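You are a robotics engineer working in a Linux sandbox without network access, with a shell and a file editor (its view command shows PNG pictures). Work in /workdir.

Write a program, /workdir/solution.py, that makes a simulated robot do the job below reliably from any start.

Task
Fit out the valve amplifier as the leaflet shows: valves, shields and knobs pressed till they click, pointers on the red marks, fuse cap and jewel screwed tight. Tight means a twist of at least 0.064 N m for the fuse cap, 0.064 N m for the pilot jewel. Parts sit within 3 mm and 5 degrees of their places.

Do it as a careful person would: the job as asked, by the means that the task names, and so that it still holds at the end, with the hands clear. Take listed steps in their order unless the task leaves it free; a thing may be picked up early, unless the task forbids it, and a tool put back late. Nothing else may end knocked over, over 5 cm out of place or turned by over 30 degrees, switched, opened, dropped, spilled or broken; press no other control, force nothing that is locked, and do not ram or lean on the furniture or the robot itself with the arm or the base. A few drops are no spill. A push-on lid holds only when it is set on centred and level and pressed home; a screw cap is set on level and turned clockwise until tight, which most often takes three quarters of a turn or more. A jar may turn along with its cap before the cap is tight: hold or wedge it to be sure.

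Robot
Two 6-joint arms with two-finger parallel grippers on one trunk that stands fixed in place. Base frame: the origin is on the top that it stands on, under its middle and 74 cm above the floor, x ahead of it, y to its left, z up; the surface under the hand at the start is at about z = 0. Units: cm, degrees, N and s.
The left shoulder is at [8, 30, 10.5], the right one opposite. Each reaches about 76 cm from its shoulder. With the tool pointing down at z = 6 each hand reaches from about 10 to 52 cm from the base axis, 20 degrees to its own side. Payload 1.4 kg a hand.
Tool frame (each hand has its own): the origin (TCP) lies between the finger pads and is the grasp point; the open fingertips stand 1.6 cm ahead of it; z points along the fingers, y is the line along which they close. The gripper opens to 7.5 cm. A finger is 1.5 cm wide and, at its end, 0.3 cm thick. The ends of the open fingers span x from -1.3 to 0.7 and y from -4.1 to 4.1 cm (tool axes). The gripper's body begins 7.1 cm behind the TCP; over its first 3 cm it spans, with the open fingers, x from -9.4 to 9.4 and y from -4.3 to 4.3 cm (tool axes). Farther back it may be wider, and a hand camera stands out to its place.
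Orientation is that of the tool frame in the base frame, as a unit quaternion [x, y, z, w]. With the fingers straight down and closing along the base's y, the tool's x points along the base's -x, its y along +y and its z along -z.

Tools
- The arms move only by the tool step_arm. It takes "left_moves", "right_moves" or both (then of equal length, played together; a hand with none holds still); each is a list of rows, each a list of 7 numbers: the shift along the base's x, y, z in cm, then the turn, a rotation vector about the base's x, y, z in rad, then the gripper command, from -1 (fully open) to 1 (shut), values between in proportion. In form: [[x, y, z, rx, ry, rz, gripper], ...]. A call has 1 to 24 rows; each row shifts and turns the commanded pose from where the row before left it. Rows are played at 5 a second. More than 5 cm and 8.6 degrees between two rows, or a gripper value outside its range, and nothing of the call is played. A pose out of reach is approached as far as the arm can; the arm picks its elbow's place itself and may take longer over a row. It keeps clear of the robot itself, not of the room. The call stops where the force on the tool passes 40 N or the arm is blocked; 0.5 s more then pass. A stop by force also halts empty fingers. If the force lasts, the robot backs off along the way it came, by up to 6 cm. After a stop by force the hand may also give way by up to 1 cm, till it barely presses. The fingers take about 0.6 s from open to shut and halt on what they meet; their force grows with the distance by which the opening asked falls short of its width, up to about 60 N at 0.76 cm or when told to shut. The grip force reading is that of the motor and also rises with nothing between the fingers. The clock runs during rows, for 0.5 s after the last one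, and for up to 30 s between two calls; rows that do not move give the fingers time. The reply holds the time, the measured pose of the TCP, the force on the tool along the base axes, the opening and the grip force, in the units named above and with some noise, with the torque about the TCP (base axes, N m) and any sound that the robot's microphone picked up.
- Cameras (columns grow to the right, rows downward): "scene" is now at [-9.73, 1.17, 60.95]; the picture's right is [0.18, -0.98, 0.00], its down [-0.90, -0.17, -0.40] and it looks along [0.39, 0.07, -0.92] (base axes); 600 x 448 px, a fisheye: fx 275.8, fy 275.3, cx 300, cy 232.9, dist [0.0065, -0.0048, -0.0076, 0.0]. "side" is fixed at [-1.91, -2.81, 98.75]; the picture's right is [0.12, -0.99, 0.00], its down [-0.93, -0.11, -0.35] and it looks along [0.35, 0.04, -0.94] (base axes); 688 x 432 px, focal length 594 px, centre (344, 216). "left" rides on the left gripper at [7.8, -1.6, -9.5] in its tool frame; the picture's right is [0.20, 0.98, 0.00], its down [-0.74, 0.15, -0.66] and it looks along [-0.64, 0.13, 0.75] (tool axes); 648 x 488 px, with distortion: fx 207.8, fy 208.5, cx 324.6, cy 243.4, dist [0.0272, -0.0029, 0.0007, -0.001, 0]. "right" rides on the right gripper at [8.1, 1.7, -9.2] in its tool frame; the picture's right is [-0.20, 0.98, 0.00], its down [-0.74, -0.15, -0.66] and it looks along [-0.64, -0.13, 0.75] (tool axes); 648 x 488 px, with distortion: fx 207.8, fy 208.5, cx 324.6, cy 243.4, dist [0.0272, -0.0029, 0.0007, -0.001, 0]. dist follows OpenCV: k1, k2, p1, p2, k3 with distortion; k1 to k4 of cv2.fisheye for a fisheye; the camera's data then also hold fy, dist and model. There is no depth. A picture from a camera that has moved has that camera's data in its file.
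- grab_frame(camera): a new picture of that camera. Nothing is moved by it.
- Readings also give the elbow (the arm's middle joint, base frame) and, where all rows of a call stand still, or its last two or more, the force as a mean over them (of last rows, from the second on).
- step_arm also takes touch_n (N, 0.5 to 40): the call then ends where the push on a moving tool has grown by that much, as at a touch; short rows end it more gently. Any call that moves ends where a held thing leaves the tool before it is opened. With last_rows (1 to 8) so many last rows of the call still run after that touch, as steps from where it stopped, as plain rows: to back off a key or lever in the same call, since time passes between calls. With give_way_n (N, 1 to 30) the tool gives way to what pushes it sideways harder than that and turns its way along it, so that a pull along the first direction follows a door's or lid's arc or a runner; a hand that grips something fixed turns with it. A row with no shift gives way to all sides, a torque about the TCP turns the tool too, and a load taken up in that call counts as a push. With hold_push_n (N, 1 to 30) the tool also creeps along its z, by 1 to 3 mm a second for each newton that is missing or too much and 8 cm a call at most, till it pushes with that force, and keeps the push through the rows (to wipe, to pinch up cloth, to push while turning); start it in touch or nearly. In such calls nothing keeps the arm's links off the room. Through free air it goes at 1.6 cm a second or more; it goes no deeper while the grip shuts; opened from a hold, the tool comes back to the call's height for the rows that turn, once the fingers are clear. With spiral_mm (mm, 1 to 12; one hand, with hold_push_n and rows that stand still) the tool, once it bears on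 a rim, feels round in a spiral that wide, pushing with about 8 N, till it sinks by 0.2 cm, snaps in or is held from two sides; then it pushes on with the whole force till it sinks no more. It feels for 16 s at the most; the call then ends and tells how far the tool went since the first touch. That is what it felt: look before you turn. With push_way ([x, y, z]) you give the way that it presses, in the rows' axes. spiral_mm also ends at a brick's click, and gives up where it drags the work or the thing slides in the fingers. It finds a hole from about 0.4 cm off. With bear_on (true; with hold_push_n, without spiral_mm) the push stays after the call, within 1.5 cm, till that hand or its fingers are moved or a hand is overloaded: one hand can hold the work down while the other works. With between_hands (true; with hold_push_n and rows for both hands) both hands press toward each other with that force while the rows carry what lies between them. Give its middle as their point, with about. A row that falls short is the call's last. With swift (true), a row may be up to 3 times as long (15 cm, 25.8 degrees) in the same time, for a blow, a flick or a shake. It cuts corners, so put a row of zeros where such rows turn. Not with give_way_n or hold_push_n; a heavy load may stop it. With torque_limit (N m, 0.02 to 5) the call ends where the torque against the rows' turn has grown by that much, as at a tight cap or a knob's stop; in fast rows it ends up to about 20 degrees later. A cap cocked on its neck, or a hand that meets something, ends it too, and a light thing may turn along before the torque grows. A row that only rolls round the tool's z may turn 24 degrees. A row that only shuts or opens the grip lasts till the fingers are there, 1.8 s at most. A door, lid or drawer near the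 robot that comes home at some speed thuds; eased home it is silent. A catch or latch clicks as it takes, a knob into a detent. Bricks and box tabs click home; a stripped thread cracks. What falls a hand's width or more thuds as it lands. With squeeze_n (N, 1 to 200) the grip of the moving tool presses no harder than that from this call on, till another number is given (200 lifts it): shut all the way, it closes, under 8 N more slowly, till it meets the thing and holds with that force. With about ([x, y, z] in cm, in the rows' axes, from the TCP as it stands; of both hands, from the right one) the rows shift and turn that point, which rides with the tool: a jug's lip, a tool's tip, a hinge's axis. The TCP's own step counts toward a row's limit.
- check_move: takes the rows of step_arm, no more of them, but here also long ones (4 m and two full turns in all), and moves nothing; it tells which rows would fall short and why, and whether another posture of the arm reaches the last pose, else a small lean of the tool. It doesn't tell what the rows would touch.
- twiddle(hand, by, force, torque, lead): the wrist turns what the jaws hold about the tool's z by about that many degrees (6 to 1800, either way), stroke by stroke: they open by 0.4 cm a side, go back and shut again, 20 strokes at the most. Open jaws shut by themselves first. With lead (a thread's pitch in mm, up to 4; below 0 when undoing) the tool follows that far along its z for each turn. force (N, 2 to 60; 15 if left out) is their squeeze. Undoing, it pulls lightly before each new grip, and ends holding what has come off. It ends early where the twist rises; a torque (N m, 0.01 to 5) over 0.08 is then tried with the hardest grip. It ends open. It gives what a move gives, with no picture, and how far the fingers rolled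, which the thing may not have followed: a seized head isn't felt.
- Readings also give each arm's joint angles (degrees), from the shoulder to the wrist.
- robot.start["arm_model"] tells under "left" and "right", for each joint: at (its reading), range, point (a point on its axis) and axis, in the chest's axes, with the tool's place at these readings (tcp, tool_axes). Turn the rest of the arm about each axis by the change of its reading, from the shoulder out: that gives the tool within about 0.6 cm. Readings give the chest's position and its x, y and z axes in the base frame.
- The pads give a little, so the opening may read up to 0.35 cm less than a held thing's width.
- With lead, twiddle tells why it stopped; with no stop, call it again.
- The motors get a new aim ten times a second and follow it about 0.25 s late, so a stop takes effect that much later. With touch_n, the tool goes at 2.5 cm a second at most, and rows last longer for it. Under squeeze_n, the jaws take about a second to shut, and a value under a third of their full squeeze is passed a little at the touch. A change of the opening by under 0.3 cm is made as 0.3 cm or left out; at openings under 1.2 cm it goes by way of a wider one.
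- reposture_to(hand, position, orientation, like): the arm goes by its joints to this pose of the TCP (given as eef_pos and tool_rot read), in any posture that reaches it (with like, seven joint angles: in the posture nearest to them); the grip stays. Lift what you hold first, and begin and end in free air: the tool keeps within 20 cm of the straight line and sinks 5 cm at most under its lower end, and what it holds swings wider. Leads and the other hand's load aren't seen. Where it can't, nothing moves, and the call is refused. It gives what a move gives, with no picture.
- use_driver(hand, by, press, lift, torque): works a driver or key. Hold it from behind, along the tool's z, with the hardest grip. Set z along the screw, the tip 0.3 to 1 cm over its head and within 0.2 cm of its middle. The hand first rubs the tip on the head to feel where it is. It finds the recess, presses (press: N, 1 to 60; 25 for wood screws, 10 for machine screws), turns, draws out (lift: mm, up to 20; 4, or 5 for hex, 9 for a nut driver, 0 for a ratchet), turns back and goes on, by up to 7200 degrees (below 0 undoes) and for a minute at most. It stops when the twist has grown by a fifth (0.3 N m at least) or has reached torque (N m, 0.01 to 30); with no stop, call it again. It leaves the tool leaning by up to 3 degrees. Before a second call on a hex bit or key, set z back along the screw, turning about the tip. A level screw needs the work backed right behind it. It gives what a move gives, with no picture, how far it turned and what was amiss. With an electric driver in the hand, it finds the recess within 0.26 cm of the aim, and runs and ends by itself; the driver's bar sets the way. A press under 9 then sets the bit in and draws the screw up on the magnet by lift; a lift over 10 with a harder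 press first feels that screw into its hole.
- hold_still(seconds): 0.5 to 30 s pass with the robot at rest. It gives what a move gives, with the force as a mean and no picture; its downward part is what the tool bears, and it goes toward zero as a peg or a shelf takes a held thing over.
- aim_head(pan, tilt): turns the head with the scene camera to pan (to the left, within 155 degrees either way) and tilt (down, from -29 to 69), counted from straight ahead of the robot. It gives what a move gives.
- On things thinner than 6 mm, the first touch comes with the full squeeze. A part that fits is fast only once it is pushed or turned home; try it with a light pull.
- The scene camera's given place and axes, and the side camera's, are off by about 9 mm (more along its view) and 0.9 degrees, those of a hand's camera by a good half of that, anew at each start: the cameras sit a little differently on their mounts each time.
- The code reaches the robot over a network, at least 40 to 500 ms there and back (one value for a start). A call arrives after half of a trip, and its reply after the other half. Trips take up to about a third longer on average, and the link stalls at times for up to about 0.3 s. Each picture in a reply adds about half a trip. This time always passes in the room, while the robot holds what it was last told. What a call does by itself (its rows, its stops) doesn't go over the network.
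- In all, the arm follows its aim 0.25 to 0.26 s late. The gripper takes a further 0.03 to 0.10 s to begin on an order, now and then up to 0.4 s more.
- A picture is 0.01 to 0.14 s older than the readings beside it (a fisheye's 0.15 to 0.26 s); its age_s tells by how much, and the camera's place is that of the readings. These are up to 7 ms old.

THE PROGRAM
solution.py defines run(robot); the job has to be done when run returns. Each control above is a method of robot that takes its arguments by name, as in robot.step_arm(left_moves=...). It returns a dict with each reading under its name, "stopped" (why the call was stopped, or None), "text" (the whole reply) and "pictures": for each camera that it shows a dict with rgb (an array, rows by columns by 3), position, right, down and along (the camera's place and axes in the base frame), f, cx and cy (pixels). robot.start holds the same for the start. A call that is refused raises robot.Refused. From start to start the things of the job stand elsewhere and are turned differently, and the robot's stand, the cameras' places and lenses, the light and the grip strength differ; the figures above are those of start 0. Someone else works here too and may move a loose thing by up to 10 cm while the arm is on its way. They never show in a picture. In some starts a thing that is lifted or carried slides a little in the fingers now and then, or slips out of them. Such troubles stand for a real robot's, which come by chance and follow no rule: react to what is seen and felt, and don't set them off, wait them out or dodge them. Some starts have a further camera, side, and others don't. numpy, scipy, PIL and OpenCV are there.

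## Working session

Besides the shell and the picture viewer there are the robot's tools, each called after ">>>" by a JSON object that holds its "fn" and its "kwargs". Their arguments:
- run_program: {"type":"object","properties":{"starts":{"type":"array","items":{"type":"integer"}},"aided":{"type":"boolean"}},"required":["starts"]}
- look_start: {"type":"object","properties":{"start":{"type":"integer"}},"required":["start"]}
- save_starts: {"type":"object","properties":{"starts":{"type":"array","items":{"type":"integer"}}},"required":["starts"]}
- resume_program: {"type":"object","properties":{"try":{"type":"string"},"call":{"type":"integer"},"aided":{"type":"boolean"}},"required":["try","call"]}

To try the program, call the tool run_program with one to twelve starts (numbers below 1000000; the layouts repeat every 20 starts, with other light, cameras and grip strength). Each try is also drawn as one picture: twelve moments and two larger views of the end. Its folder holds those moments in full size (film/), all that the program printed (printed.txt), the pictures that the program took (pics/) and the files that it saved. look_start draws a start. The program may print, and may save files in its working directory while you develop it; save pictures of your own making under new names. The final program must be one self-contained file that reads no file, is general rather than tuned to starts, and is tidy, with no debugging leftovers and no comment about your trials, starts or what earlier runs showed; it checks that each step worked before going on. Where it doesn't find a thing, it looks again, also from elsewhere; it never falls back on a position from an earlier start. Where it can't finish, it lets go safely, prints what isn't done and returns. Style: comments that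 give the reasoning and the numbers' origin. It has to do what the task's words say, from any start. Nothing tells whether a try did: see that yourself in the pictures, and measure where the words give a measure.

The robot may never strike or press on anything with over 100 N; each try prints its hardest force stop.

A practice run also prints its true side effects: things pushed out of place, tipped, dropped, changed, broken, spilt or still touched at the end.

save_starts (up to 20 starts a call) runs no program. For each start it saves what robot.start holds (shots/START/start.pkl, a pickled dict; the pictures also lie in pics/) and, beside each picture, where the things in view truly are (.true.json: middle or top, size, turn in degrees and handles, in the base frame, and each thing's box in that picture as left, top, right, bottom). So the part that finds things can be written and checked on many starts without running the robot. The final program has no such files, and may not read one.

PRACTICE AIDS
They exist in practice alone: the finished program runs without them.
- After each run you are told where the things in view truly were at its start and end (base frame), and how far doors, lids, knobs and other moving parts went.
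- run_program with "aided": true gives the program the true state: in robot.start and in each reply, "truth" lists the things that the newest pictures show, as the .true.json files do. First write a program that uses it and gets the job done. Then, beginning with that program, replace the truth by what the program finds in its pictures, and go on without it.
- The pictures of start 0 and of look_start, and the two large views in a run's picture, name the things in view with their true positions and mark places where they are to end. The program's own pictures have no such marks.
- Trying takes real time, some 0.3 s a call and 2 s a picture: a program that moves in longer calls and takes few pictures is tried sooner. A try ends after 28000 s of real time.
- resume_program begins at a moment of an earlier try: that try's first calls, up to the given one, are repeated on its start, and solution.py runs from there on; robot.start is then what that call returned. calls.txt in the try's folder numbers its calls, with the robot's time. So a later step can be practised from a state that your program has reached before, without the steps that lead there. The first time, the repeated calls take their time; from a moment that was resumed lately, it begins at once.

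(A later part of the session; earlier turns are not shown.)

>>> {"fn": "run_program", "kwargs": {"starts": [0,1,2,3,5,6,7,9,10,11,15,16], "aided": true}}

```text
start 0: the program ran to its end; ended at 645 s after 371 calls; force stops 0; side effects: none; picture: runs/010_start0/film.png
truly, at the start (base frame, cm): amplifier chassis middle [33.3, 2.1, 6.4], turned -91.0 degrees; mains fuse middle [35.8, 33.1, 2.7], turned -91.0 degrees; rectifier valve middle [35.7, 26.6, 5.6], turned -91.0 degrees; power valve middle [42.3, 33.0, 6.3], turned -91.0 degrees; power valve middle [42.2, 26.5, 6.3], turned -91.0 degrees; preamp valve middle [41.9, -21.5, 3.8], turned -91.0 degrees; preamp valve middle [41.8, -26.5, 3.8], turned -91.0 degrees; preamp valve middle [41.7, -31.5, 3.8], turned -91.0 degrees; valve shield middle [34.4, -19.4, 4.0], turned -91.0 degrees; valve shield middle [34.3, -25.6, 4.0], turned -91.0 degrees; valve shield middle [34.2, -31.8, 4.0], turned -91.0 degrees; fuse cap middle [28.1, 32.2, 2.5], turned -91.0 degrees; pilot jewel middle [28.0, 25.7, 2.1], turned -91.0 degrees; pointer knob middle [27.4, -18.8, 2.2], turned -56.0 degrees; pointer knob middle [27.3, -25.3, 2.2], turned -141.0 degrees; pointer knob middle [27.3, -31.3, 2.2], turned -76.0 degrees
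truly, at the end (base frame, cm): amplifier chassis middle [33.3, 2.1, 6.4], turned -91.0 degrees; rectifier valve middle [35.7, 26.6, 5.6], turned -91.0 degrees; power valve middle [42.3, 33.0, 6.3], turned -91.0 degrees; power valve middle [42.2, 26.5, 6.3], turned -91.0 degrees; preamp valve middle [41.9, -21.5, 3.8], turned -91.0 degrees; preamp valve middle [41.8, -26.5, 3.8], turned -91.0 degrees; preamp valve middle [41.7, -31.5, 3.8], turned -91.0 degrees; valve shield middle [34.4, -19.4, 4.0], turned -91.0 degrees; valve shield middle [34.3, -25.6, 4.0], turned -91.0 degrees; valve shield middle [34.2, -31.8, 4.0], turned -91.0 degrees; fuse cap middle [26.7, -7.3, 7.9], turned -159.0 degrees; pilot jewel middle [30.9, -10.0, 7.8], turned 2.0 degrees; pointer knob middle [28.3, 8.0, 7.9], turned -92.0 degrees; pointer knob middle [28.2, 2.2, 7.9], turned -91.0 degrees; pointer knob middle [28.1, -3.6, 7.9], turned -92.0 degrees; amplifier job board middle [34.8, 2.1, 1.5], turned -91.0 degrees

start 1: the program ran to its end; ended at 1316 s after 916 calls; force stops 0; side effects: none; picture: runs/010_start1/film.png
truly, at the start (base frame, cm): amplifier chassis middle [32.6, 1.5, 6.4], turned -89.0 degrees; mains fuse middle [33.8, 32.6, 2.7], turned -89.0 degrees; rectifier valve middle [34.0, 26.1, 5.6], turned -89.0 degrees; power valve middle [40.3, 32.7, 6.3], turned -89.0 degrees; power valve middle [40.5, 26.2, 6.3], turned -89.0 degrees; preamp valve middle [42.2, -21.7, 3.8], turned -89.0 degrees; preamp valve middle [42.4, -26.7, 3.8], turned -89.0 degrees; preamp valve middle [42.5, -31.7, 3.8], turned -89.0 degrees; valve shield middle [34.7, -19.9, 4.0], turned -89.0 degrees; valve shield middle [34.8, -26.1, 4.0], turned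 -89.0 degrees; valve shield middle [35.0, -32.3, 4.0], turned -89.0 degrees; fuse cap middle [26.2, 31.4, 2.5], turned -89.0 degrees; pilot jewel middle [26.3, 24.9, 2.1], turned -89.0 degrees; pointer knob middle [27.7, -19.7, 2.2], turned -54.0 degrees; pointer knob middle [27.8, -26.2, 2.2], turned -139.0 degrees; pointer knob middle [28.0, -32.1, 2.2], turned -74.0 degrees
truly, at the end (base frame, cm): amplifier chassis middle [32.6, 1.5, 6.4], turned -89.0 degrees; rectifier valve middle [37.3, 7.5, 10.5], turned -148.0 degrees; power valve middle [37.6, -4.1, 11.2], turned -172.0 degrees; power valve middle [37.4, 1.7, 11.2], turned -146.0 degrees; preamp valve middle [32.1, 7.3, 9.3], turned -77.0 degrees; preamp valve middle [32.3, 1.5, 9.3], turned -75.0 degrees; preamp valve middle [32.4, -4.3, 9.3], turned -72.0 degrees; valve shield middle [32.1, 7.3, 9.4], turned -92.0 degrees; valve shield middle [32.2, 1.5, 9.4], turned -77.0 degrees; valve shield middle [32.4, -4.3, 9.4], turned -60.0 degrees; fuse cap middle [30.1, 13.7, 8.8], turned -70.0 degrees; pilot jewel middle [30.7, -10.7, 7.8], turned -124.0 degrees; pointer knob middle [27.4, 7.2, 7.9], turned -90.0 degrees; pointer knob middle [27.6, 1.4, 7.9], turned -89.0 degrees; pointer knob middle [27.7, -4.4, 7.9], turned -89.0 degrees; amplifier job board middle [34.1, 1.6, 1.5], turned -89.0 degrees

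start 2: the program ran to its end; ended at 662 s after 415 calls; force stops 0; side effects: none; picture: runs/010_start2/film.png
truly, at the start (base frame, cm): amplifier chassis middle [33.0, 1.6, 6.4], turned -90.0 degrees; mains fuse middle [35.1, 32.6, 2.7], turned -90.0 degrees; rectifier valve middle [35.1, 26.1, 5.6], turned -90.0 degrees; power valve middle [41.6, 32.6, 6.3], turned -90.0 degrees; power valve middle [41.6, 26.1, 6.3], turned -90.0 degrees; preamp valve middle [41.9, -21.9, 3.8], turned -90.0 degrees; preamp valve middle [41.9, -26.9, 3.8], turned -90.0 degrees; preamp valve middle [41.8, -31.9, 3.8], turned -90.0 degrees; valve shield middle [34.4, -19.9, 4.0], turned -90.0 degrees; valve shield middle [34.4, -26.1, 4.0], turned -90.0 degrees; valve shield middle [34.3, -32.3, 4.0], turned -90.0 degrees; fuse cap middle [27.4, 31.6, 2.5], turned -90.0 degrees; pilot jewel middle [27.4, 25.1, 2.1], turned -90.0 degrees; pointer knob middle [27.4, -19.4, 2.2], turned -55.0 degrees; pointer knob middle [27.3, -25.9, 2.2], turned -140.0 degrees; pointer knob middle [27.4, -31.9, 2.2], turned -75.0 degrees
truly, at the end (base frame, cm): amplifier chassis middle [33.0, 1.6, 6.4], turned -90.0 degrees; rectifier valve middle [35.1, 26.1, 5.6], turned -90.0 degrees; power valve middle [41.6, 32.6, 6.3], turned -90.0 degrees; power valve middle [41.6, 26.1, 6.3], turned -90.0 degrees; preamp valve middle [41.9, -21.9, 3.8], turned -90.0 degrees; preamp valve middle [41.9, -26.9, 3.8], turned -90.0 degrees; preamp valve middle [41.9, -31.9, 3.8], turned -90.0 degrees; valve shield middle [37.5, -17.0, 4.0], turned -88.0 degrees; valve shield middle [34.4, -26.1, 4.0], turned -90.0 degrees; valve shield middle [34.4, -32.3, 4.0], turned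 -90.0 degrees; fuse cap middle [30.8, 13.8, 8.8], turned -105.0 degrees; pilot jewel middle [30.7, -10.6, 7.8], turned 58.0 degrees; pointer knob middle [27.9, 7.4, 7.9], turned -91.0 degrees; pointer knob middle [27.9, 1.6, 7.9], turned -91.0 degrees; pointer knob middle [27.9, -4.2, 7.9], turned -90.0 degrees; amplifier job board middle [34.5, 1.6, 1.5], turned -90.0 degrees

start 3: the program ran to its end; ended at 1388 s after 877 calls; force stops 0; side effects: none; picture: runs/010_start3/film.png
truly, at the start (base frame, cm): amplifier chassis middle [32.5, 2.0, 6.4], turned -90.0 degrees; mains fuse middle [34.5, 33.0, 2.7], turned -90.0 degrees; rectifier valve middle [34.5, 26.5, 5.6], turned -90.0 degrees; power valve middle [41.0, 33.0, 6.3], turned -90.0 degrees; power valve middle [41.0, 26.5, 6.3], turned -90.0 degrees; preamp valve middle [41.5, -21.5, 3.8], turned -90.0 degrees; preamp valve middle [41.5, -26.5, 3.8], turned -90.0 degrees; preamp valve middle [41.5, -31.5, 3.8], turned -90.0 degrees; valve shield middle [34.0, -19.5, 4.0], turned -90.0 degrees; valve shield middle [34.0, -25.7, 4.0], turned -90.0 degrees; valve shield middle [34.0, -31.9, 4.0], turned -90.0 degrees; fuse cap middle [26.8, 32.0, 2.5], turned -90.0 degrees; pilot jewel middle [26.8, 25.5, 2.1], turned -90.0 degrees; pointer knob middle [27.0, -19.1, 2.2], turned -55.0 degrees; pointer knob middle [26.9, -25.6, 2.2], turned -140.0 degrees; pointer knob middle [27.0, -31.5, 2.2], turned -75.0 degrees
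truly, at the end (base frame, cm): amplifier chassis middle [32.5, 2.0, 6.4], turned -90.0 degrees; rectifier valve middle [37.3, 7.8, 10.5], turned -149.0 degrees; power valve middle [37.3, -3.8, 11.2], turned -173.0 degrees; power valve middle [37.3, 2.0, 11.2], turned -137.0 degrees; preamp valve middle [32.1, 7.8, 9.3], turned -69.0 degrees; preamp valve middle [32.1, 2.0, 9.3], turned -75.0 degrees; preamp valve middle [32.1, -3.8, 9.3], turned -71.0 degrees; valve shield middle [32.1, 7.8, 9.4], turned -86.0 degrees; valve shield middle [32.1, 2.0, 9.4], turned -89.0 degrees; valve shield middle [32.1, -3.8, 9.4], turned -59.0 degrees; fuse cap middle [30.3, 14.2, 8.8], turned -112.0 degrees; pilot jewel middle [30.3, -10.2, 7.8], turned -156.0 degrees; pointer knob middle [27.1, 8.0, 8.0], turned 25.0 degrees; pointer knob middle [27.5, 2.0, 7.9], turned -92.0 degrees; pointer knob middle [27.5, -3.8, 7.9], turned -90.0 degrees; amplifier job board middle [34.0, 2.0, 1.5], turned -90.0 degrees

start 5: the program ran to its end; ended at 623 s after 397 calls; force stops 0; side effects: none; picture: runs/010_start5/film.png
truly, at the start (base frame, cm): amplifier chassis middle [27.5, -2.6, 6.4], turned -91.0 degrees; mains fuse middle [30.2, 28.3, 2.7], turned -91.0 degrees; rectifier valve middle [30.1, 21.8, 5.6], turned -91.0 degrees; power valve middle [36.7, 28.1, 6.3], turned -91.0 degrees; power valve middle [36.6, 21.6, 6.3], turned -91.0 degrees; preamp valve middle [35.9, -26.4, 3.8], turned -91.0 degrees; preamp valve middle [35.8, -31.4, 3.8], turned -91.0 degrees; preamp valve middle [35.6, -36.4, 3.8], turned -91.0 degrees; valve shield middle [28.4, -24.2, 4.0], turned -91.0 degrees; valve shield middle [28.3, -30.4, 4.0], turned -91.0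 degrees; valve shield middle [28.1, -36.6, 4.0], turned -91.0 degrees; fuse cap middle [22.5, 27.5, 2.5], turned -91.0 degrees; pilot jewel middle [22.3, 21.0, 2.1], turned -91.0 degrees; pointer knob middle [21.4, -23.6, 2.2], turned -56.0 degrees; pointer knob middle [21.2, -30.1, 2.2], turned -141.0 degrees; pointer knob middle [21.2, -36.0, 2.2], turned -76.0 degrees
truly, at the end (base frame, cm): amplifier chassis middle [27.5, -2.7, 6.4], turned -91.0 degrees; rectifier valve middle [30.1, 21.8, 5.6], turned -91.0 degrees; power valve middle [36.7, 28.1, 6.3], turned -91.0 degrees; power valve middle [36.6, 21.6, 6.3], turned -91.0 degrees; preamp valve middle [35.9, -26.4, 3.8], turned -91.0 degrees; preamp valve middle [35.8, -31.4, 3.8], turned -91.0 degrees; preamp valve middle [35.6, -36.4, 3.8], turned -91.0 degrees; valve shield middle [28.4, -24.2, 4.0], turned -91.0 degrees; valve shield middle [28.3, -30.4, 4.0], turned -91.0 degrees; valve shield middle [28.1, -36.6, 4.0], turned -91.0 degrees; fuse cap middle [25.6, 9.6, 8.8], turned 161.0 degrees; pilot jewel middle [25.0, -14.8, 7.8], turned -99.0 degrees; pointer knob middle [21.4, -23.6, 2.2], turned -56.0 degrees; pointer knob middle [21.2, -30.1, 2.2], turned -141.0 degrees; pointer knob middle [21.2, -36.0, 2.2], turned -76.0 degrees; amplifier job board middle [29.0, -2.7, 1.5], turned -91.0 degrees

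start 6: the program ran to its end; ended at 701 s after 424 calls; force stops 0; side effects: none; picture: runs/010_start6/film.png
truly, at the start (base frame, cm): amplifier chassis middle [32.5, 2.0, 6.4], turned -90.0 degrees; mains fuse middle [34.5, 33.0, 2.7], turned -90.0 degrees; rectifier valve middle [34.5, 26.5, 5.6], turned -90.0 degrees; power valve middle [41.0, 33.0, 6.3], turned -90.0 degrees; power valve middle [41.0, 26.5, 6.3], turned -90.0 degrees; preamp valve middle [41.5, -21.5, 3.8], turned -90.0 degrees; preamp valve middle [41.5, -26.5, 3.8], turned -90.0 degrees; preamp valve middle [41.5, -31.5, 3.8], turned -90.0 degrees; valve shield middle [34.0, -19.5, 4.0], turned -90.0 degrees; valve shield middle [34.0, -25.7, 4.0], turned -90.0 degrees; valve shield middle [34.0, -31.9, 4.0], turned -90.0 degrees; fuse cap middle [26.8, 32.0, 2.5], turned -90.0 degrees; pilot jewel middle [26.8, 25.5, 2.1], turned -90.0 degrees; pointer knob middle [27.0, -19.1, 2.2], turned -55.0 degrees; pointer knob middle [26.9, -25.6, 2.2], turned -140.0 degrees; pointer knob middle [27.0, -31.5, 2.2], turned -75.0 degrees
truly, at the end (base frame, cm): amplifier chassis middle [32.5, 2.0, 6.4], turned -90.0 degrees; rectifier valve middle [34.5, 26.5, 5.6], turned -90.0 degrees; power valve middle [41.0, 33.0, 6.3], turned -90.0 degrees; power valve middle [41.0, 26.5, 6.3], turned -90.0 degrees; preamp valve middle [41.5, -21.5, 3.8], turned -90.0 degrees; preamp valve middle [41.5, -26.5, 3.8], turned -90.0 degrees; preamp valve middle [41.5, -31.5, 3.8], turned -90.0 degrees; valve shield middle [34.0, -19.5, 4.0], turned -90.0 degrees; valve shield middle [34.0, -25.7, 4.0], turned -90.0 degrees; valve shield middle [34.0, -31.9, 4.0], turned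 -90.0 degrees; fuse cap middle [30.3, 14.2, 8.8], turned -113.0 degrees; pilot jewel middle [30.3, -10.2, 7.8], turned -11.0 degrees; pointer knob middle [27.4, 7.8, 7.9], turned -90.0 degrees; pointer knob middle [27.4, 2.0, 7.9], turned -91.0 degrees; pointer knob middle [27.4, -3.8, 7.9], turned -92.0 degrees; amplifier job board middle [34.0, 2.0, 1.5], turned -90.0 degrees

start 7: the program ran to its end; ended at 1127 s after 612 calls; force stops 0; side effects: none; picture: runs/010_start7/film.png
truly, at the start (base frame, cm): amplifier chassis middle [28.2, 1.7, 6.4], turned -92.0 degrees; mains fuse middle [31.2, 32.7, 2.7], turned -92.0 degrees; rectifier valve middle [31.0, 26.2, 5.6], turned -92.0 degrees; power valve middle [37.7, 32.4, 6.3], turned -92.0 degrees; power valve middle [37.5, 25.9, 6.3], turned -92.0 degrees; preamp valve middle [36.4, -22.0, 3.8], turned -92.0 degrees; preamp valve middle [36.2, -27.0, 3.8], turned -92.0 degrees; preamp valve middle [36.1, -32.0, 3.8], turned -92.0 degrees; valve shield middle [29.0, -19.8, 4.0], turned -92.0 degrees; valve shield middle [28.8, -26.0, 4.0], turned -92.0 degrees; valve shield middle [28.6, -32.2, 4.0], turned -92.0 degrees; fuse cap middle [23.5, 31.9, 2.5], turned -92.0 degrees; pilot jewel middle [23.3, 25.4, 2.1], turned -92.0 degrees; pointer knob middle [22.0, -19.1, 2.2], turned -57.0 degrees; pointer knob middle [21.7, -25.6, 2.2], turned -142.0 degrees; pointer knob middle [21.6, -31.6, 2.2], turned -77.0 degrees
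truly, at the end (base frame, cm): amplifier chassis middle [28.2, 1.7, 6.4], turned -92.0 degrees; mains fuse middle [21.1, -10.2, 8.1], turned -176.0 degrees; rectifier valve middle [31.0, 26.1, 5.6], turned -92.0 degrees; power valve middle [37.7, 32.4, 6.3], turned -91.0 degrees; power valve middle [37.5, 25.9, 6.3], turned -92.0 degrees; preamp valve middle [36.4, -22.1, 3.8], turned -92.0 degrees; preamp valve middle [36.2, -27.1, 3.8], turned -92.0 degrees; preamp valve middle [36.1, -32.1, 3.8], turned -92.0 degrees; valve shield middle [29.0, -19.8, 4.0], turned -92.0 degrees; valve shield middle [28.8, -26.0, 4.0], turned -92.0 degrees; valve shield middle [28.6, -32.2, 4.0], turned -92.0 degrees; fuse cap middle [26.4, 14.0, 8.8], turned -159.0 degrees; pilot jewel middle [25.6, -10.4, 7.8], turned -110.0 degrees; pointer knob middle [23.3, 7.7, 7.9], turned -93.0 degrees; pointer knob middle [23.1, 1.9, 7.9], turned -93.0 degrees; pointer knob middle [21.6, -31.6, 2.2], turned -77.0 degrees

start 9: the program ran to its end; ended at 44 s after 25 calls; force stops 0; side effects: none; picture: runs/010_start9/film.png
truly, at the start (base frame, cm): amplifier chassis middle [32.5, 7.0, 6.4], turned -90.0 degrees; mains fuse middle [34.5, 38.0, 2.7], turned -90.0 degrees; rectifier valve middle [34.5, 31.5, 5.6], turned -90.0 degrees; power valve middle [41.0, 38.0, 6.3], turned -90.0 degrees; power valve middle [41.0, 31.5, 6.3], turned -90.0 degrees; preamp valve middle [41.5, -16.5, 3.8], turned -90.0 degrees; preamp valve middle [41.5, -21.5, 3.8], turned -90.0 degrees; preamp valve middle [41.5, -26.5, 3.8], turned -90.0 degrees; valve shield middle [34.0, -14.5, 4.0], turned -90.0 degrees; valve shield middle [34.0, -20.7, 4.0], turned -90.0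 degrees; valve shield middle [34.0, -26.9, 4.0], turned -90.0 degrees; fuse cap middle [26.8, 37.0, 2.5], turned -90.0 degrees; pilot jewel middle [26.8, 30.5, 2.1], turned -90.0 degrees; pointer knob middle [27.0, -14.1, 2.2], turned -55.0 degrees; pointer knob middle [26.9, -20.6, 2.2], turned -140.0 degrees; pointer knob middle [27.0, -26.5, 2.2], turned -75.0 degrees
truly, at the end (base frame, cm): amplifier chassis middle [32.5, 7.0, 6.4], turned -90.0 degrees; mains fuse middle [34.5, 38.0, 2.7], turned -90.0 degrees; rectifier valve middle [34.5, 31.5, 5.6], turned -90.0 degrees; power valve middle [41.0, 38.0, 6.3], turned -90.0 degrees; power valve middle [41.0, 31.5, 6.3], turned -90.0 degrees; preamp valve middle [41.5, -16.5, 3.8], turned -90.0 degrees; preamp valve middle [41.5, -21.5, 3.8], turned -90.0 degrees; preamp valve middle [41.5, -26.5, 3.8], turned -90.0 degrees; valve shield middle [34.0, -14.5, 4.0], turned -90.0 degrees; valve shield middle [34.0, -20.7, 4.0], turned -90.0 degrees; valve shield middle [34.0, -26.9, 4.0], turned -90.0 degrees; fuse cap middle [26.8, 37.0, 2.5], turned -90.0 degrees; pilot jewel middle [26.8, 30.5, 2.1], turned -90.0 degrees; pointer knob middle [27.0, -14.1, 2.2], turned -55.0 degrees; pointer knob middle [26.9, -20.6, 2.2], turned -140.0 degrees; pointer knob middle [27.0, -26.5, 2.2], turned -75.0 degrees

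start 10: the program ran to its end; ended at 12 s after 8 calls; force stops 0; side effects: none; picture: runs/010_start10/film.png
truly, at the start (base frame, cm): amplifier chassis middle [32.5, -3.0, 6.4], turned -90.0 degrees; mains fuse middle [34.5, 28.0, 2.7], turned -90.0 degrees; rectifier valve middle [34.5, 21.5, 5.6], turned -90.0 degrees; power valve middle [41.0, 28.0, 6.3], turned -90.0 degrees; power valve middle [41.0, 21.5, 6.3], turned -90.0 degrees; preamp valve middle [41.5, -26.5, 3.8], turned -90.0 degrees; preamp valve middle [41.5, -31.5, 3.8], turned -90.0 degrees; preamp valve middle [41.5, -36.5, 3.8], turned -90.0 degrees; valve shield middle [34.0, -24.5, 4.0], turned -90.0 degrees; valve shield middle [34.0, -30.7, 4.0], turned -90.0 degrees; valve shield middle [34.0, -36.9, 4.0], turned -90.0 degrees; fuse cap middle [26.8, 27.0, 2.5], turned -90.0 degrees; pilot jewel middle [26.8, 20.5, 2.1], turned -90.0 degrees; pointer knob middle [27.0, -24.1, 2.2], turned -55.0 degrees; pointer knob middle [26.9, -30.6, 2.2], turned -140.0 degrees; pointer knob middle [27.0, -36.5, 2.2], turned -75.0 degrees
truly, at the end (base frame, cm): amplifier chassis middle [32.5, -3.0, 6.4], turned -90.0 degrees; rectifier valve middle [34.5, 21.5, 5.6], turned -90.0 degrees; power valve middle [41.0, 28.0, 6.3], turned -90.0 degrees; power valve middle [41.0, 21.5, 6.3], turned -90.0 degrees; preamp valve middle [41.5, -26.5, 3.8], turned -90.0 degrees; preamp valve middle [41.5, -31.5, 3.8], turned -90.0 degrees; preamp valve middle [41.5, -36.5, 3.8], turned -90.0 degrees; valve shield middle [34.0, -24.5, 4.0], turned -90.0 degrees; valve shield middle [34.0, -30.7, 4.0], turned -90.0 degrees; valve shield middle [34.0, -36.9, 4.0], turned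 -90.0 degrees; fuse cap middle [26.8, 27.0, 2.5], turned -90.0 degrees; pilot jewel middle [26.8, 20.5, 2.1], turned -90.0 degrees; pointer knob middle [27.0, -24.1, 2.2], turned -55.0 degrees; pointer knob middle [26.9, -30.6, 2.2], turned -140.0 degrees; pointer knob middle [27.0, -36.5, 2.2], turned -75.0 degrees; amplifier job board middle [34.0, -3.0, 1.5], turned -90.0 degrees

start 11: the program ran to its end; ended at 708 s after 480 calls; force stops 1, the hardest at 40 N; side effects: none; picture: runs/010_start11/film.png
truly, at the start (base frame, cm): amplifier chassis middle [33.3, 1.5, 6.4], turned -89.0 degrees; mains fuse middle [34.8, 32.6, 2.7], turned -89.0 degrees; rectifier valve middle [34.9, 26.1, 5.6], turned -89.0 degrees; power valve middle [41.3, 32.7, 6.3], turned -89.0 degrees; power valve middle [41.4, 26.2, 6.3], turned -89.0 degrees; preamp valve middle [42.7, -21.8, 3.8], turned -89.0 degrees; preamp valve middle [42.8, -26.8, 3.8], turned -89.0 degrees; preamp valve middle [42.9, -31.8, 3.8], turned -89.0 degrees; valve shield middle [35.2, -19.9, 4.0], turned -89.0 degrees; valve shield middle [35.3, -26.1, 4.0], turned -89.0 degrees; valve shield middle [35.4, -32.3, 4.0], turned -89.0 degrees; fuse cap middle [27.1, 31.4, 2.5], turned -89.0 degrees; pilot jewel middle [27.2, 24.9, 2.1], turned -89.0 degrees; pointer knob middle [28.2, -19.6, 2.2], turned -54.0 degrees; pointer knob middle [28.2, -26.1, 2.2], turned -139.0 degrees; pointer knob middle [28.4, -32.1, 2.2], turned -74.0 degrees
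truly, at the end (base frame, cm): amplifier chassis middle [33.3, 1.5, 6.4], turned -89.0 degrees; rectifier valve middle [34.9, 26.0, 5.6], turned -89.0 degrees; power valve middle [41.3, 32.7, 6.3], turned -89.0 degrees; power valve middle [41.4, 26.2, 6.3], turned -89.0 degrees; preamp valve middle [42.7, -21.8, 3.8], turned -89.0 degrees; preamp valve middle [42.8, -26.8, 3.8], turned -89.0 degrees; preamp valve middle [42.9, -31.8, 3.8], turned -89.0 degrees; valve shield middle [35.2, -20.0, 4.0], turned -89.0 degrees; valve shield middle [35.3, -26.2, 4.0], turned -89.0 degrees; valve shield middle [35.4, -32.4, 4.0], turned -89.0 degrees; fuse cap middle [30.9, 13.7, 8.8], turned -126.0 degrees; pilot jewel middle [31.3, -10.7, 7.8], turned -123.0 degrees; pointer knob middle [28.2, 7.2, 7.9], turned -90.0 degrees; pointer knob middle [28.3, 1.4, 7.9], turned -89.0 degrees; pointer knob middle [28.4, -4.4, 7.9], turned -90.0 degrees; amplifier job board middle [34.8, 1.5, 1.5], turned -89.0 degrees

start 15: the program ran to its end; ended at 53 s after 25 calls; force stops 0; side effects: none; picture: runs/010_start15/film.png
truly, at the start (base frame, cm): amplifier chassis middle [32.5, 2.0, 6.4], turned -90.0 degrees; mains fuse middle [34.5, 33.0, 2.7], turned -90.0 degrees; rectifier valve middle [34.5, 26.5, 5.6], turned -90.0 degrees; power valve middle [41.0, 33.0, 6.3], turned -90.0 degrees; power valve middle [41.0, 26.5, 6.3], turned -90.0 degrees; preamp valve middle [41.5, -21.5, 3.8], turned -90.0 degrees; preamp valve middle [41.5, -26.5, 3.8], turned -90.0 degrees; preamp valve middle [41.5, -31.5, 3.8], turned -90.0 degrees; valve shield middle [34.0, -19.5, 4.0], turned -90.0 degrees; valve shield middle [34.0, -25.7, 4.0], turned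 -90.0 degrees; valve shield middle [34.0, -31.9, 4.0], turned -90.0 degrees; fuse cap middle [26.8, 32.0, 2.5], turned -90.0 degrees; pilot jewel middle [26.8, 25.5, 2.1], turned -90.0 degrees; pointer knob middle [27.0, -19.1, 2.2], turned -55.0 degrees; pointer knob middle [26.9, -25.6, 2.2], turned -140.0 degrees; pointer knob middle [27.0, -31.5, 2.2], turned -75.0 degrees
truly, at the end (base frame, cm): amplifier chassis middle [32.5, 2.0, 6.4], turned -90.0 degrees; mains fuse middle [34.5, 33.0, 2.7], turned -90.0 degrees; rectifier valve middle [34.5, 26.5, 5.6], turned -90.0 degrees; power valve middle [41.0, 33.0, 6.3], turned -90.0 degrees; power valve middle [41.0, 26.5, 6.3], turned -90.0 degrees; preamp valve middle [41.5, -21.5, 3.8], turned -90.0 degrees; preamp valve middle [41.5, -26.5, 3.8], turned -90.0 degrees; preamp valve middle [41.5, -31.5, 3.8], turned -90.0 degrees; valve shield middle [34.0, -19.5, 4.0], turned -90.0 degrees; valve shield middle [34.0, -25.7, 4.0], turned -90.0 degrees; valve shield middle [34.0, -31.9, 4.0], turned -90.0 degrees; fuse cap middle [26.8, 32.0, 2.5], turned -90.0 degrees; pilot jewel middle [26.8, 25.5, 2.1], turned -90.0 degrees; pointer knob middle [27.0, -19.1, 2.2], turned -55.0 degrees; pointer knob middle [26.9, -25.6, 2.2], turned -140.0 degrees; pointer knob middle [27.0, -31.5, 2.2], turned -75.0 degrees

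start 16: the program ran to its end; ended at 769 s after 501 calls; force stops 0; side effects: none; picture: runs/010_start16/film.png
truly, at the start (base frame, cm): amplifier chassis middle [32.5, 2.0, 6.4], turned -90.0 degrees; mains fuse middle [34.5, 33.0, 2.7], turned -90.0 degrees; rectifier valve middle [34.5, 26.5, 5.6], turned -90.0 degrees; power valve middle [41.0, 33.0, 6.3], turned -90.0 degrees; power valve middle [41.0, 26.5, 6.3], turned -90.0 degrees; preamp valve middle [41.5, -21.5, 3.8], turned -90.0 degrees; preamp valve middle [41.5, -26.5, 3.8], turned -90.0 degrees; preamp valve middle [41.5, -31.5, 3.8], turned -90.0 degrees; valve shield middle [34.0, -19.5, 4.0], turned -90.0 degrees; valve shield middle [34.0, -25.7, 4.0], turned -90.0 degrees; valve shield middle [34.0, -31.9, 4.0], turned -90.0 degrees; fuse cap middle [26.8, 32.0, 2.5], turned -90.0 degrees; pilot jewel middle [26.8, 25.5, 2.1], turned -90.0 degrees; pointer knob middle [27.0, -19.1, 2.2], turned -55.0 degrees; pointer knob middle [26.9, -25.6, 2.2], turned -140.0 degrees; pointer knob middle [27.0, -31.5, 2.2], turned -75.0 degrees
truly, at the end (base frame, cm): amplifier chassis middle [32.5, 2.0, 6.4], turned -90.0 degrees; rectifier valve middle [34.5, 26.5, 5.6], turned -90.0 degrees; power valve middle [41.0, 33.0, 6.3], turned -90.0 degrees; power valve middle [41.0, 26.5, 6.3], turned -90.0 degrees; preamp valve middle [41.5, -21.5, 3.8], turned -90.0 degrees; preamp valve middle [41.5, -26.5, 3.8], turned -90.0 degrees; preamp valve middle [41.5, -31.5, 3.8], turned -90.0 degrees; valve shield middle [34.0, -19.5, 4.0], turned -90.0 degrees; valve shield middle [34.0, -25.7, 4.0], turned -90.0 degrees; valve shield middle [34.0, -31.9, 4.0], turned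 -90.0 degrees; fuse cap middle [30.3, 14.2, 8.8], turned -118.0 degrees; pilot jewel middle [30.3, -10.2, 7.8], turned -178.0 degrees; pointer knob middle [27.4, 7.8, 7.9], turned -91.0 degrees; pointer knob middle [27.4, 2.0, 7.9], turned -90.0 degrees; pointer knob middle [27.5, -3.8, 7.9], turned -92.0 degrees; amplifier job board middle [34.0, 2.0, 1.5], turned -90.0 degrees
```

```bash
cd /workdir
for s in 9 10 15; do echo "--- $s"; tail -12 runs/010_start$s/out.txt | cut -c1-220; done; grep -H -E "FAILED|Error" runs/010_*/out.txt | cut -c1-200; grep -H "   !" runs/010_*/out.txt | grep -v "heard: snap'\]$" | cut -c1-260 | head -50
```

```text
--- 9
  File "solution.py", line 1098, in prepare
    self.calibrate(hand)
    ~~~~~~~~~~~~~~^^^^^^
  File "solution.py", line 1065, in calibrate
    hand.travel(hand.aimed(np.add(place, UP * lift), tilt, heading))
    ~~~~~~~~~~~^^^^^^^^^^^^^^^^^^^^^^^^^^^^^^^^^^^^^^^^^^^^^^^^^^^^^
  File "solution.py", line 986, in travel
    end = self.need_joints(goal)
  File "solution.py", line 818, in need_joints
    raise Failed(f"the {self.side} arm can't reach {goal[:3, 3].round(1)}")
<run_path>.Failed: the right arm can't reach [-2. -4.  8.]

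--- 10
  File "solution.py", line 1098, in prepare
    self.calibrate(hand)
    ~~~~~~~~~~~~~~^^^^^^
  File "solution.py", line 1065, in calibrate
    hand.travel(hand.aimed(np.add(place, UP * lift), tilt, heading))
    ~~~~~~~~~~~^^^^^^^^^^^^^^^^^^^^^^^^^^^^^^^^^^^^^^^^^^^^^^^^^^^^^
  File "solution.py", line 986, in travel
    end = self.need_joints(goal)
  File "solution.py", line 818, in need_joints
    raise Failed(f"the {self.side} arm can't reach {goal[:3, 3].round(1)}")
<run_path>.Failed: the left arm can't reach [-2.  4.  8.]

--- 15
  File "solution.py", line 1098, in prepare
    self.calibrate(hand)
    ~~~~~~~~~~~~~~^^^^^^
  File "solution.py", line 1065, in calibrate
    hand.travel(hand.aimed(np.add(place, UP * lift), tilt, heading))
    ~~~~~~~~~~~^^^^^^^^^^^^^^^^^^^^^^^^^^^^^^^^^^^^^^^^^^^^^^^^^^^^^
  File "solution.py", line 986, in travel
    end = self.need_joints(goal)
  File "solution.py", line 818, in need_joints
    raise Failed(f"the {self.side} arm can't reach {goal[:3, 3].round(1)}")
<run_path>.Failed: the right arm can't reach [-2. -4.  8.]

runs/010_start0/out.txt:  202 FAILED the fuse cap doesn't go into its seat
runs/010_start5/out.txt:  619 FAILED no hand can get at the pointer knob
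runs/010_start5/out.txt:  619 FAILED no hand can get at the pointer knob
runs/010_start5/out.txt:  619 FAILED no hand can get at the pointer knob
runs/010_start7/out.txt:  228 FAILED the fuse doesn't go into its seat
runs/010_start7/out.txt: 1116 FAILED no hand can get at the pointer knob
runs/010_start0/out.txt:  415    ! 225 step_arm stopped in row 8 (right hand): the torque grew by the amount asked; the commanded pose is now the measured one ['stopped in row 8 (right hand): the torque grew by the amount asked; the commanded pose is now the m
runs/010_start0/out.txt:  425    ! 230 step_arm stopped in row 4 (right hand): the torque grew by the amount asked; the commanded pose is now the measured one ['stopped in row 4 (right hand): the torque grew by the amount asked; the commanded pose is now the m
runs/010_start0/out.txt:  433    ! 235 step_arm stopped in row 3 (right hand): the torque grew by the amount asked; the commanded pose is now the measured one ['stopped in row 3 (right hand): the torque grew by the amount asked; the commanded pose is now the m
runs/010_start0/out.txt:  440    ! 240 step_arm stopped in row 3 (right hand): the torque grew by the amount asked; the commanded pose is now the measured one ['stopped in row 3 (right hand): the torque grew by the amount asked; the commanded pose is now the m
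runs/010_start0/out.txt:  447    ! 245 step_arm stopped in row 2 (right hand): the torque grew by the amount asked; the commanded pose is now the measured one ['stopped in row 2 (right hand): the torque grew by the amount asked; the commanded pose is now the m
runs/010_start0/out.txt:  453    ! 250 step_arm stopped in row 2 (right hand): the torque grew by the amount asked; the commanded pose is now the measured one ['stopped in row 2 (right hand): the torque grew by the amount asked; the commanded pose is now the m
runs/010_start11/out.txt:  614    ! 415 step_arm stopped in row 1 (right hand): the force on the tool passed its limit at 40 N (the readings are from after the stop); the commanded pose is now the measured one ['stops so far: 1, the hardest at 40 N', 'stopped 
runs/010_start11/out.txt:  616    ! 417 step_arm None ['stops so far: 1, the hardest at 40 N']
runs/010_start11/out.txt:  621    ! 418 step_arm None ['stops so far: 1, the hardest at 40 N']
runs/010_start11/out.txt:  624    ! 419 step_arm None ['stops so far: 1, the hardest at 40 N']
runs/010_start11/out.txt:  628    ! 422 step_arm None ['stops so far: 1, the hardest at 40 N']
runs/010_start11/out.txt:  630    ! 423 step_arm None ['stops so far: 1, the hardest at 40 N']
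runs/010_start11/out.txt:  632    ! 424 step_arm None ['stops so far: 1, the hardest at 40 N']
runs/010_start11/out.txt:  635    ! 427 step_arm None ['stops so far: 1, the hardest at 40 N']
runs/010_start11/out.txt:  637    ! 428 step_arm None ['stops so far: 1, the hardest at 40 N']
runs/010_start11/out.txt:  639    ! 429 step_arm None ['stops so far: 1, the hardest at 40 N']
runs/010_start11/out.txt:  641    ! 432 step_arm None ['stops so far: 1, the hardest at 40 N']
runs/010_start11/out.txt:  643    ! 435 step_arm None ['heard: snap', 'stops so far: 1, the hardest at 40 N']
runs/010_start11/out.txt:  644    ! 436 step_arm None ['stops so far: 1, the hardest at 40 N']
runs/010_start11/out.txt:  646    ! 437 step_arm None ['stops so far: 1, the hardest at 40 N']
runs/010_start11/out.txt:  647    ! 438 step_arm None ['stops so far: 1, the hardest at 40 N']
runs/010_start11/out.txt:  654    ! 441 step_arm None ['stops so far: 1, the hardest at 40 N']
runs/010_start11/out.txt:  655    ! 442 step_arm None ['stops so far: 1, the hardest at 40 N']
runs/010_start11/out.txt:  658    ! 444 step_arm None ['stops so far: 1, the hardest at 40 N']
runs/010_start11/out.txt:  660    ! 445 step_arm None ['stops so far: 1, the hardest at 40 N']
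runs/010_start11/out.txt:  662    ! 447 step_arm None ['stops so far: 1, the hardest at 40 N']
runs/010_start11/out.txt:  663    ! 448 step_arm None ['stops so far: 1, the hardest at 40 N']
runs/010_start11/out.txt:  666    ! 450 step_arm None ['stops so far: 1, the hardest at 40 N']
runs/010_start11/out.txt:  671    ! 451 step_arm None ['stops so far: 1, the hardest at 40 N']
runs/010_start11/out.txt:  673    ! 452 step_arm None ['stops so far: 1, the hardest at 40 N']
runs/010_start11/out.txt:  676    ! 455 step_arm None ['stops so far: 1, the hardest at 40 N']
runs/010_start11/out.txt:  678    ! 456 step_arm None ['stops so far: 1, the hardest at 40 N']
runs/010_start11/out.txt:  680    ! 457 step_arm None ['stops so far: 1, the hardest at 40 N']
runs/010_start11/out.txt:  683    ! 460 step_arm None ['stops so far: 1, the hardest at 40 N']
runs/010_start11/out.txt:  685    ! 461 step_arm None ['stops so far: 1, the hardest at 40 N']
runs/010_start11/out.txt:  688    ! 464 step_arm None ['stops so far: 1, the hardest at 40 N']
runs/010_start11/out.txt:  690    ! 467 step_arm None ['stops so far: 1, the hardest at 40 N']
runs/010_start11/out.txt:  692    ! 470 step_arm None ['stops so far: 1, the hardest at 40 N']
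runs/010_start11/out.txt:  693    ! 471 step_arm None ['stops so far: 1, the hardest at 40 N']
runs/010_start11/out.txt:  694    ! 472 step_arm None ['stops so far: 1, the hardest at 40 N']
runs/010_start11/out.txt:  695    ! 473 step_arm None ['heard: snap', 'stops so far: 1, the hardest at 40 N']
runs/010_start11/out.txt:  696    ! 474 step_arm None ['stops so far: 1, the hardest at 40 N']
runs/010_start11/out.txt:  698    ! 475 step_arm None ['stops so far: 1, the hardest at 40 N']
runs/010_start11/out.txt:  700    ! 476 step_arm None ['stops so far: 1, the hardest at 40 N']
runs/010_start11/out.txt:  704    ! 479 step_arm None ['stops so far: 1, the hardest at 40 N']
runs/010_start11/out.txt:  708    ! 480 step_arm None ['stops so far: 1, the hardest at 40 N']
runs/010_start2/out.txt:  264    ! 151 step_arm stopped in row 8 (left hand): the torque grew by the amount asked; the commanded pose is now the measured one ['stopped in row 8 (left hand): the torque grew by the amount asked; the commanded pose is now the mea
runs/010_start2/out.txt:  272    ! 156 step_arm stopped in row 3 (left hand): the torque grew by the amount asked; the commanded pose is now the measured one ['stopped in row 3 (left hand): the torque grew by the amount asked; the commanded pose is now the mea
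runs/010_start2/out.txt:  278    ! 161 step_arm stopped in row 3 (left hand): the torque grew by the amount asked; the commanded pose is now the measured one ['stopped in row 3 (left hand): the torque grew by the amount asked; the commanded pose is now the mea
runs/010_start2/out.txt:  284    ! 166 step_arm stopped in row 2 (left hand): the torque grew by the amount asked; the commanded pose is now the measured one ['stopped in row 2 (left hand): the torque grew by the amount asked; the commanded pose is now the mea
```

```bash
cd /workdir; sed -n 1,75p runs/010_start3/out.txt | cut -c1-200
```

```text
   36 survey [5, 0, 14] 15
   66 survey [0, 0, 0] 15
   66 mode 0 late False
   66 == rectifier valve (4.8, 5.8) call 38
   66  plan left 15 [ 2.   24.5  -4.82]
   70    sight 40 marks [4] score [0.76] at [ 1.87 24.44 -4.58] moved [-0.13 -0.06  0.24] tilt 0.0 yaw -0.0 | err [-0.13 -0.06  0.24] tilt 0 yaw 0.0
   73     settle x1 [ 0.02  0.01 -0.05] lead [0. 0. 0. 0. 0. 0.]
   73    sight 42 marks [0] score [0.76] at [ 1.83 24.54 -4.55] moved [-0.04  0.1   0.02] tilt 0.0 yaw -0.0 | err [-0.17  0.04  0.27] tilt 0 yaw 0.0
   77    grasped 45 marks [0] score [0.63] at [ 1.89 24.6  -4.51] moved [0.05 0.06 0.04] tilt 0.1 yaw 2.3 | err [-0.11  0.1   0.31] tilt 0 yaw 0.0
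   92    measure 51 marks [35, 41] score [0.57 0.71] at [4.86 6.02 3.26] moved [ 0.06 -0.05 -0.29] tilt 0.4 yaw -55.9 | err [0.06 0.02 0.08] tilt 0 yaw -58.0
  100     settle x3 [-0.03  0.   -0.1 ] lead [-0.09 -0.93  0.79 -0.83  0.28  0.45]
  100    measure 56 marks [35, 38] score [0.5  0.62] at [4.68 5.6  1.3 ] moved [ 0.02  0.01 -0.01] tilt 0.1 yaw -57.1 | err [-0.02  0.    0.02] tilt 0 yaw -60.0
  107     settle x3 [-0.07  0.05 -0.02] lead [-0.09 -1.06  0.74 -0.83 -0.38  0.39]
  107    measure 61 marks [36, 38] score [0.53 0.6 ] at [4.8  5.83 1.44] moved [ 0.01 -0.01 -0.01] tilt 0.4 yaw -56.6 | err [-0.    0.03  0.06] tilt 0 yaw -59.0
  110    measure 64 marks [36, 38] score [0.44 0.59] at [4.82 5.84 1.03] moved [-0.01  0.02 -0.  ] tilt 0.6 yaw -56.5 | err [0.02 0.04 0.05] tilt 1 yaw -59.0
  112     press 8 [-0.09  0.09  0.79] [-5.   2.7  2.7] 3.2 []
  113     press 11 [-0.13  0.07  0.46] [ 1.  -0.1  7.7] 3.2 []
  114     press 14 [-0.19  0.13  0.36] [-2.   1.4 10.2] 3.2 []
  116     press 17 [-0.19  0.11  0.27] [ 1.6 -1.7 15.5] 3.2 []
  117     press 20 [-0.25  0.14  0.17] [ 1.6 -2.1 19.3] 3.2 []
  118    ! 70 step_arm None ['heard: snap']
  118     press 23 [-0.36  0.15 -0.32] [ 0.1 -1.2 19.5] 3.2 ['snap']
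  124    check 75 marks [35, 40] score [0.73 0.67] at [4.81 5.81 0.08] moved [ 0.01  0.01 -0.  ] tilt 0.0 yaw 0.0 | err [ 0.01  0.01 -0.  ] tilt 0 yaw -59.0
  124 == power valve (4.8, 0.0) call 75
  124  plan left 25 [ 8.5  24.5  -4.82]
  129    sight 77 marks [0] score [0.71] at [ 8.49 24.69 -4.82] moved [-0.01  0.19  0.  ] tilt 0.0 yaw -0.0 | err [-0.01  0.19  0.  ] tilt 0 yaw 0.0
  133     settle x2 [ 0.01 -0.05  0.01] lead [-0.18 -1.    0.85 -0.82  0.08 -0.08]
  133    sight 80 marks [0] score [0.71] at [ 8.47 24.67 -4.81] moved [-0.02 -0.02  0.01] tilt 0.0 yaw -0.0 | err [-0.03  0.17  0.01] tilt 0 yaw 0.0
  139    grasped 83 marks [0] score [0.33] at [ 8.52 24.59 -4.79] moved [ 0.05 -0.08  0.02] tilt 0.2 yaw -6.2 | err [0.02 0.09 0.03] tilt 0 yaw 0.0
  156    measure 90 marks [23, 20] score [0.65 0.62] at [4.96 0.39 3.61] moved [-0.01  0.07 -0.08] tilt 0.6 yaw -52.6 | err [ 0.06 -0.01  0.03] tilt 1 yaw -46.0
  164     settle x3 [-0.02 -0.02 -0.05] lead [ 0.32 -1.24  0.97 -1.17  0.31 -0.52]
  164    measure 95 marks [23, 26] score [0.45 0.58] at [4.84 0.04 1.32] moved [-0.01  0.02 -0.05] tilt 0.3 yaw -52.9 | err [-0.06  0.04 -0.06] tilt 0 yaw -46.0
  166    measure 98 marks [23, 26] score [0.46 0.58] at [4.79 0.03 1.01] moved [-0.02  0.03 -0.03] tilt 0.2 yaw -53.1 | err [-0.01  0.03 -0.07] tilt 0 yaw -47.0
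  168     press 8 [-0.18  0.1   0.73] [ 2.4 -2.5  6.9] 3.18 []
  169     press 11 [-0.18  0.14  0.37] [ 2.  -2.9  9.8] 3.18 []
  170     press 14 [-0.31  0.25  0.18] [ 0.7 -0.5 12.3] 3.18 []
  172     press 17 [-0.41  0.25  0.07] [ 1.9 -2.1 16.8] 3.18 []
  173     press 20 [-0.45  0.31 -0.04] [ 1.  -0.6 17.3] 3.18 []
  174    ! 104 step_arm None ['heard: snap']
  174     press 23 [-0.61  0.35 -0.66] [ 2.8 -0.8 20.4] 3.18 ['snap']
  180    check 109 marks [23, 14] score [0.63 0.72] at [4.78 0.   0.04] moved [-0.02  0.   -0.04] tilt 0.0 yaw 0.0 | err [-0.02  0.   -0.04] tilt 0 yaw -47.0
  180 == power valve (4.8, -5.8) call 109
  180  plan left 25 [ 8.5  31.   -4.82]
  187    sight 111 marks [0] score [0.69] at [ 8.41 31.25 -4.84] moved [-0.09  0.25 -0.02] tilt 0.0 yaw 0.0 | err [-0.09  0.25 -0.02] tilt 0 yaw 0.0
  192     settle x2 [-0.03  0.01  0.08] lead [ 0.07 -1.22  1.1  -1.03 -0.52  0.09]
  192    sight 114 marks [0] score [0.68] at [ 8.43 31.   -4.85] moved [ 0.02 -0.26 -0.  ] tilt 0.0 yaw 0.0 | err [-0.07 -0.   -0.03] tilt 0 yaw 0.0
  197    grasped 117 marks [0] score [0.49] at [ 8.44 31.   -4.79] moved [0.01 0.   0.05] tilt 0.1 yaw 4.7 | err [-0.06 -0.    0.03] tilt 0 yaw 0.0
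  213    measure 124 marks [10, 17] score [0.64 0.45] at [ 4.84 -5.67  3.93] moved [ 0.03  0.02 -0.18] tilt 1.5 yaw -78.0 | err [ 0.04 -0.07 -0.05] tilt 1 yaw -83.0
  221     settle x3 [-0.09  0.05 -0.02] lead [-0.14 -1.39  1.08 -1.1   0.16 -0.37]
  221    measure 129 marks [11, 17] score [0.6  0.42] at [ 4.58 -5.95  1.37] moved [ 0.01  0.02 -0.  ] tilt 0.1 yaw -78.5 | err [-0.02  0.05 -0.01] tilt 0 yaw -83.0
  228     settle x3 [ 0.04 -0.    0.  ] lead [-0.11 -1.3   1.22 -1.16 -0.46  0.47]
  228    measure 134 marks [11, 17] score [0.52 0.48] at [ 4.86 -5.88  1.46] moved [ 0.01 -0.02 -0.02] tilt 0.2 yaw -78.5 | err [ 0.06  0.02 -0.12] tilt 0 yaw -83.0
  231    measure 137 marks [11, 18] score [0.54 0.44] at [ 4.82 -5.76  0.98] moved [-0.02  0.04 -0.01] tilt 0.2 yaw -78.4 | err [ 0.02  0.04 -0.1 ] tilt 0 yaw -83.0
  233     press 8 [-0.08  0.15  0.67] [ 4.3 -5.8  9.3] 3.2 []
  234     press 11 [-0.12  0.19  0.32] [ 3.4 -3.6 11.3] 3.2 []
  235     press 14 [-0.23  0.25  0.17] [ 1.3 -1.9 13.9] 3.2 []
  236     press 17 [-0.3   0.33  0.02] [ 0.5 -0.7 14.9] 3.2 []
  237     press 20 [-0.45  0.42 -0.26] [ 1.  -0.9 19.4] 3.2 []
  239    ! 143 step_arm None ['heard: snap']
  239     press 23 [-0.5   0.43 -0.73] [-1.6 -0.4 19. ] 3.2 ['snap']
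  245    check 148 marks [11, 10] score [0.64 0.61] at [ 4.77 -5.77  0.06] moved [-0.03  0.03 -0.02] tilt 0.0 yaw 0.0 | err [-0.03  0.03 -0.02] tilt 1 yaw -83.0
  245 == preamp valve (-0.4, 5.8) call 148
  245  plan right 40 [  9.   -23.5   -5.37]
  249    sight 150 marks [0] score [0.58] at [  8.75 -23.6   -5.5 ] moved [-0.25 -0.1  -0.13] tilt 0.0 yaw -0.0 | err [-0.25 -0.1  -0.13] tilt 0 yaw 0.0
  254     settle x2 [-0.06  0.    0.16] lead [-0.07  0.52  0.11 -0.26 -0.16 -0.29]
  254    sight 153 marks [0] score [0.64] at [  8.94 -23.59  -5.36] moved [0.19 0.01 0.14] tilt 0.0 yaw 0.0 | err [-0.06 -0.09  0.01] tilt 0 yaw 0.0
  258    grasped 156 marks [0] score [0.17] at [  8.93 -23.59  -5.34] moved [-0.01 -0.    0.02] tilt 0.0 yaw 3.2 | err [-0.07  0.01  0.03] tilt 1 yaw 0.0
  277    measure 163 marks [16, 31] score [0.53 0.45] at [-0.66  5.52  0.83] moved [ 0.3   0.15 -1.39] tilt 4.8 yaw 26.1 | err [0.24 0.02 0.  ] tilt 6 yaw 23.0
  285     settle x3 [ 0.04  0.03 -0.2 ] lead [-0.37 -0.02  0.13 -0.42 -0.53  0.36]
  285    measure 168 marks [18, 33] score [0.52 0.54] at [-0.45  5.77  0.84] moved [-0.04 -0.02  0.  ] tilt 1.1 yaw 25.9 | err [-0.05 -0.03  0.01] tilt 0 yaw 22.0
  287    measure 171 marks [18, 35] score [0.44 0.52] at [-0.47  5.76  0.7 ] moved [-0.02 -0.01  0.01] tilt 0.7 yaw 25.9 | err [-0.07 -0.04 -0.03] tilt 1 yaw 22.0
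  290     press 8 [-0.19 -0.07  0.52] [-0.4 -0.4  5.8] 1.99 []
  291     press 11 [-0.29 -0.1   0.31] [-0.4  1.8 10. ] 1.99 []
  292     press 14 [-0.4  -0.18  0.06] [ 0.3  1.9 14.4] 1.99 []
  293    ! 175 step_arm None ['heard: snap']
```

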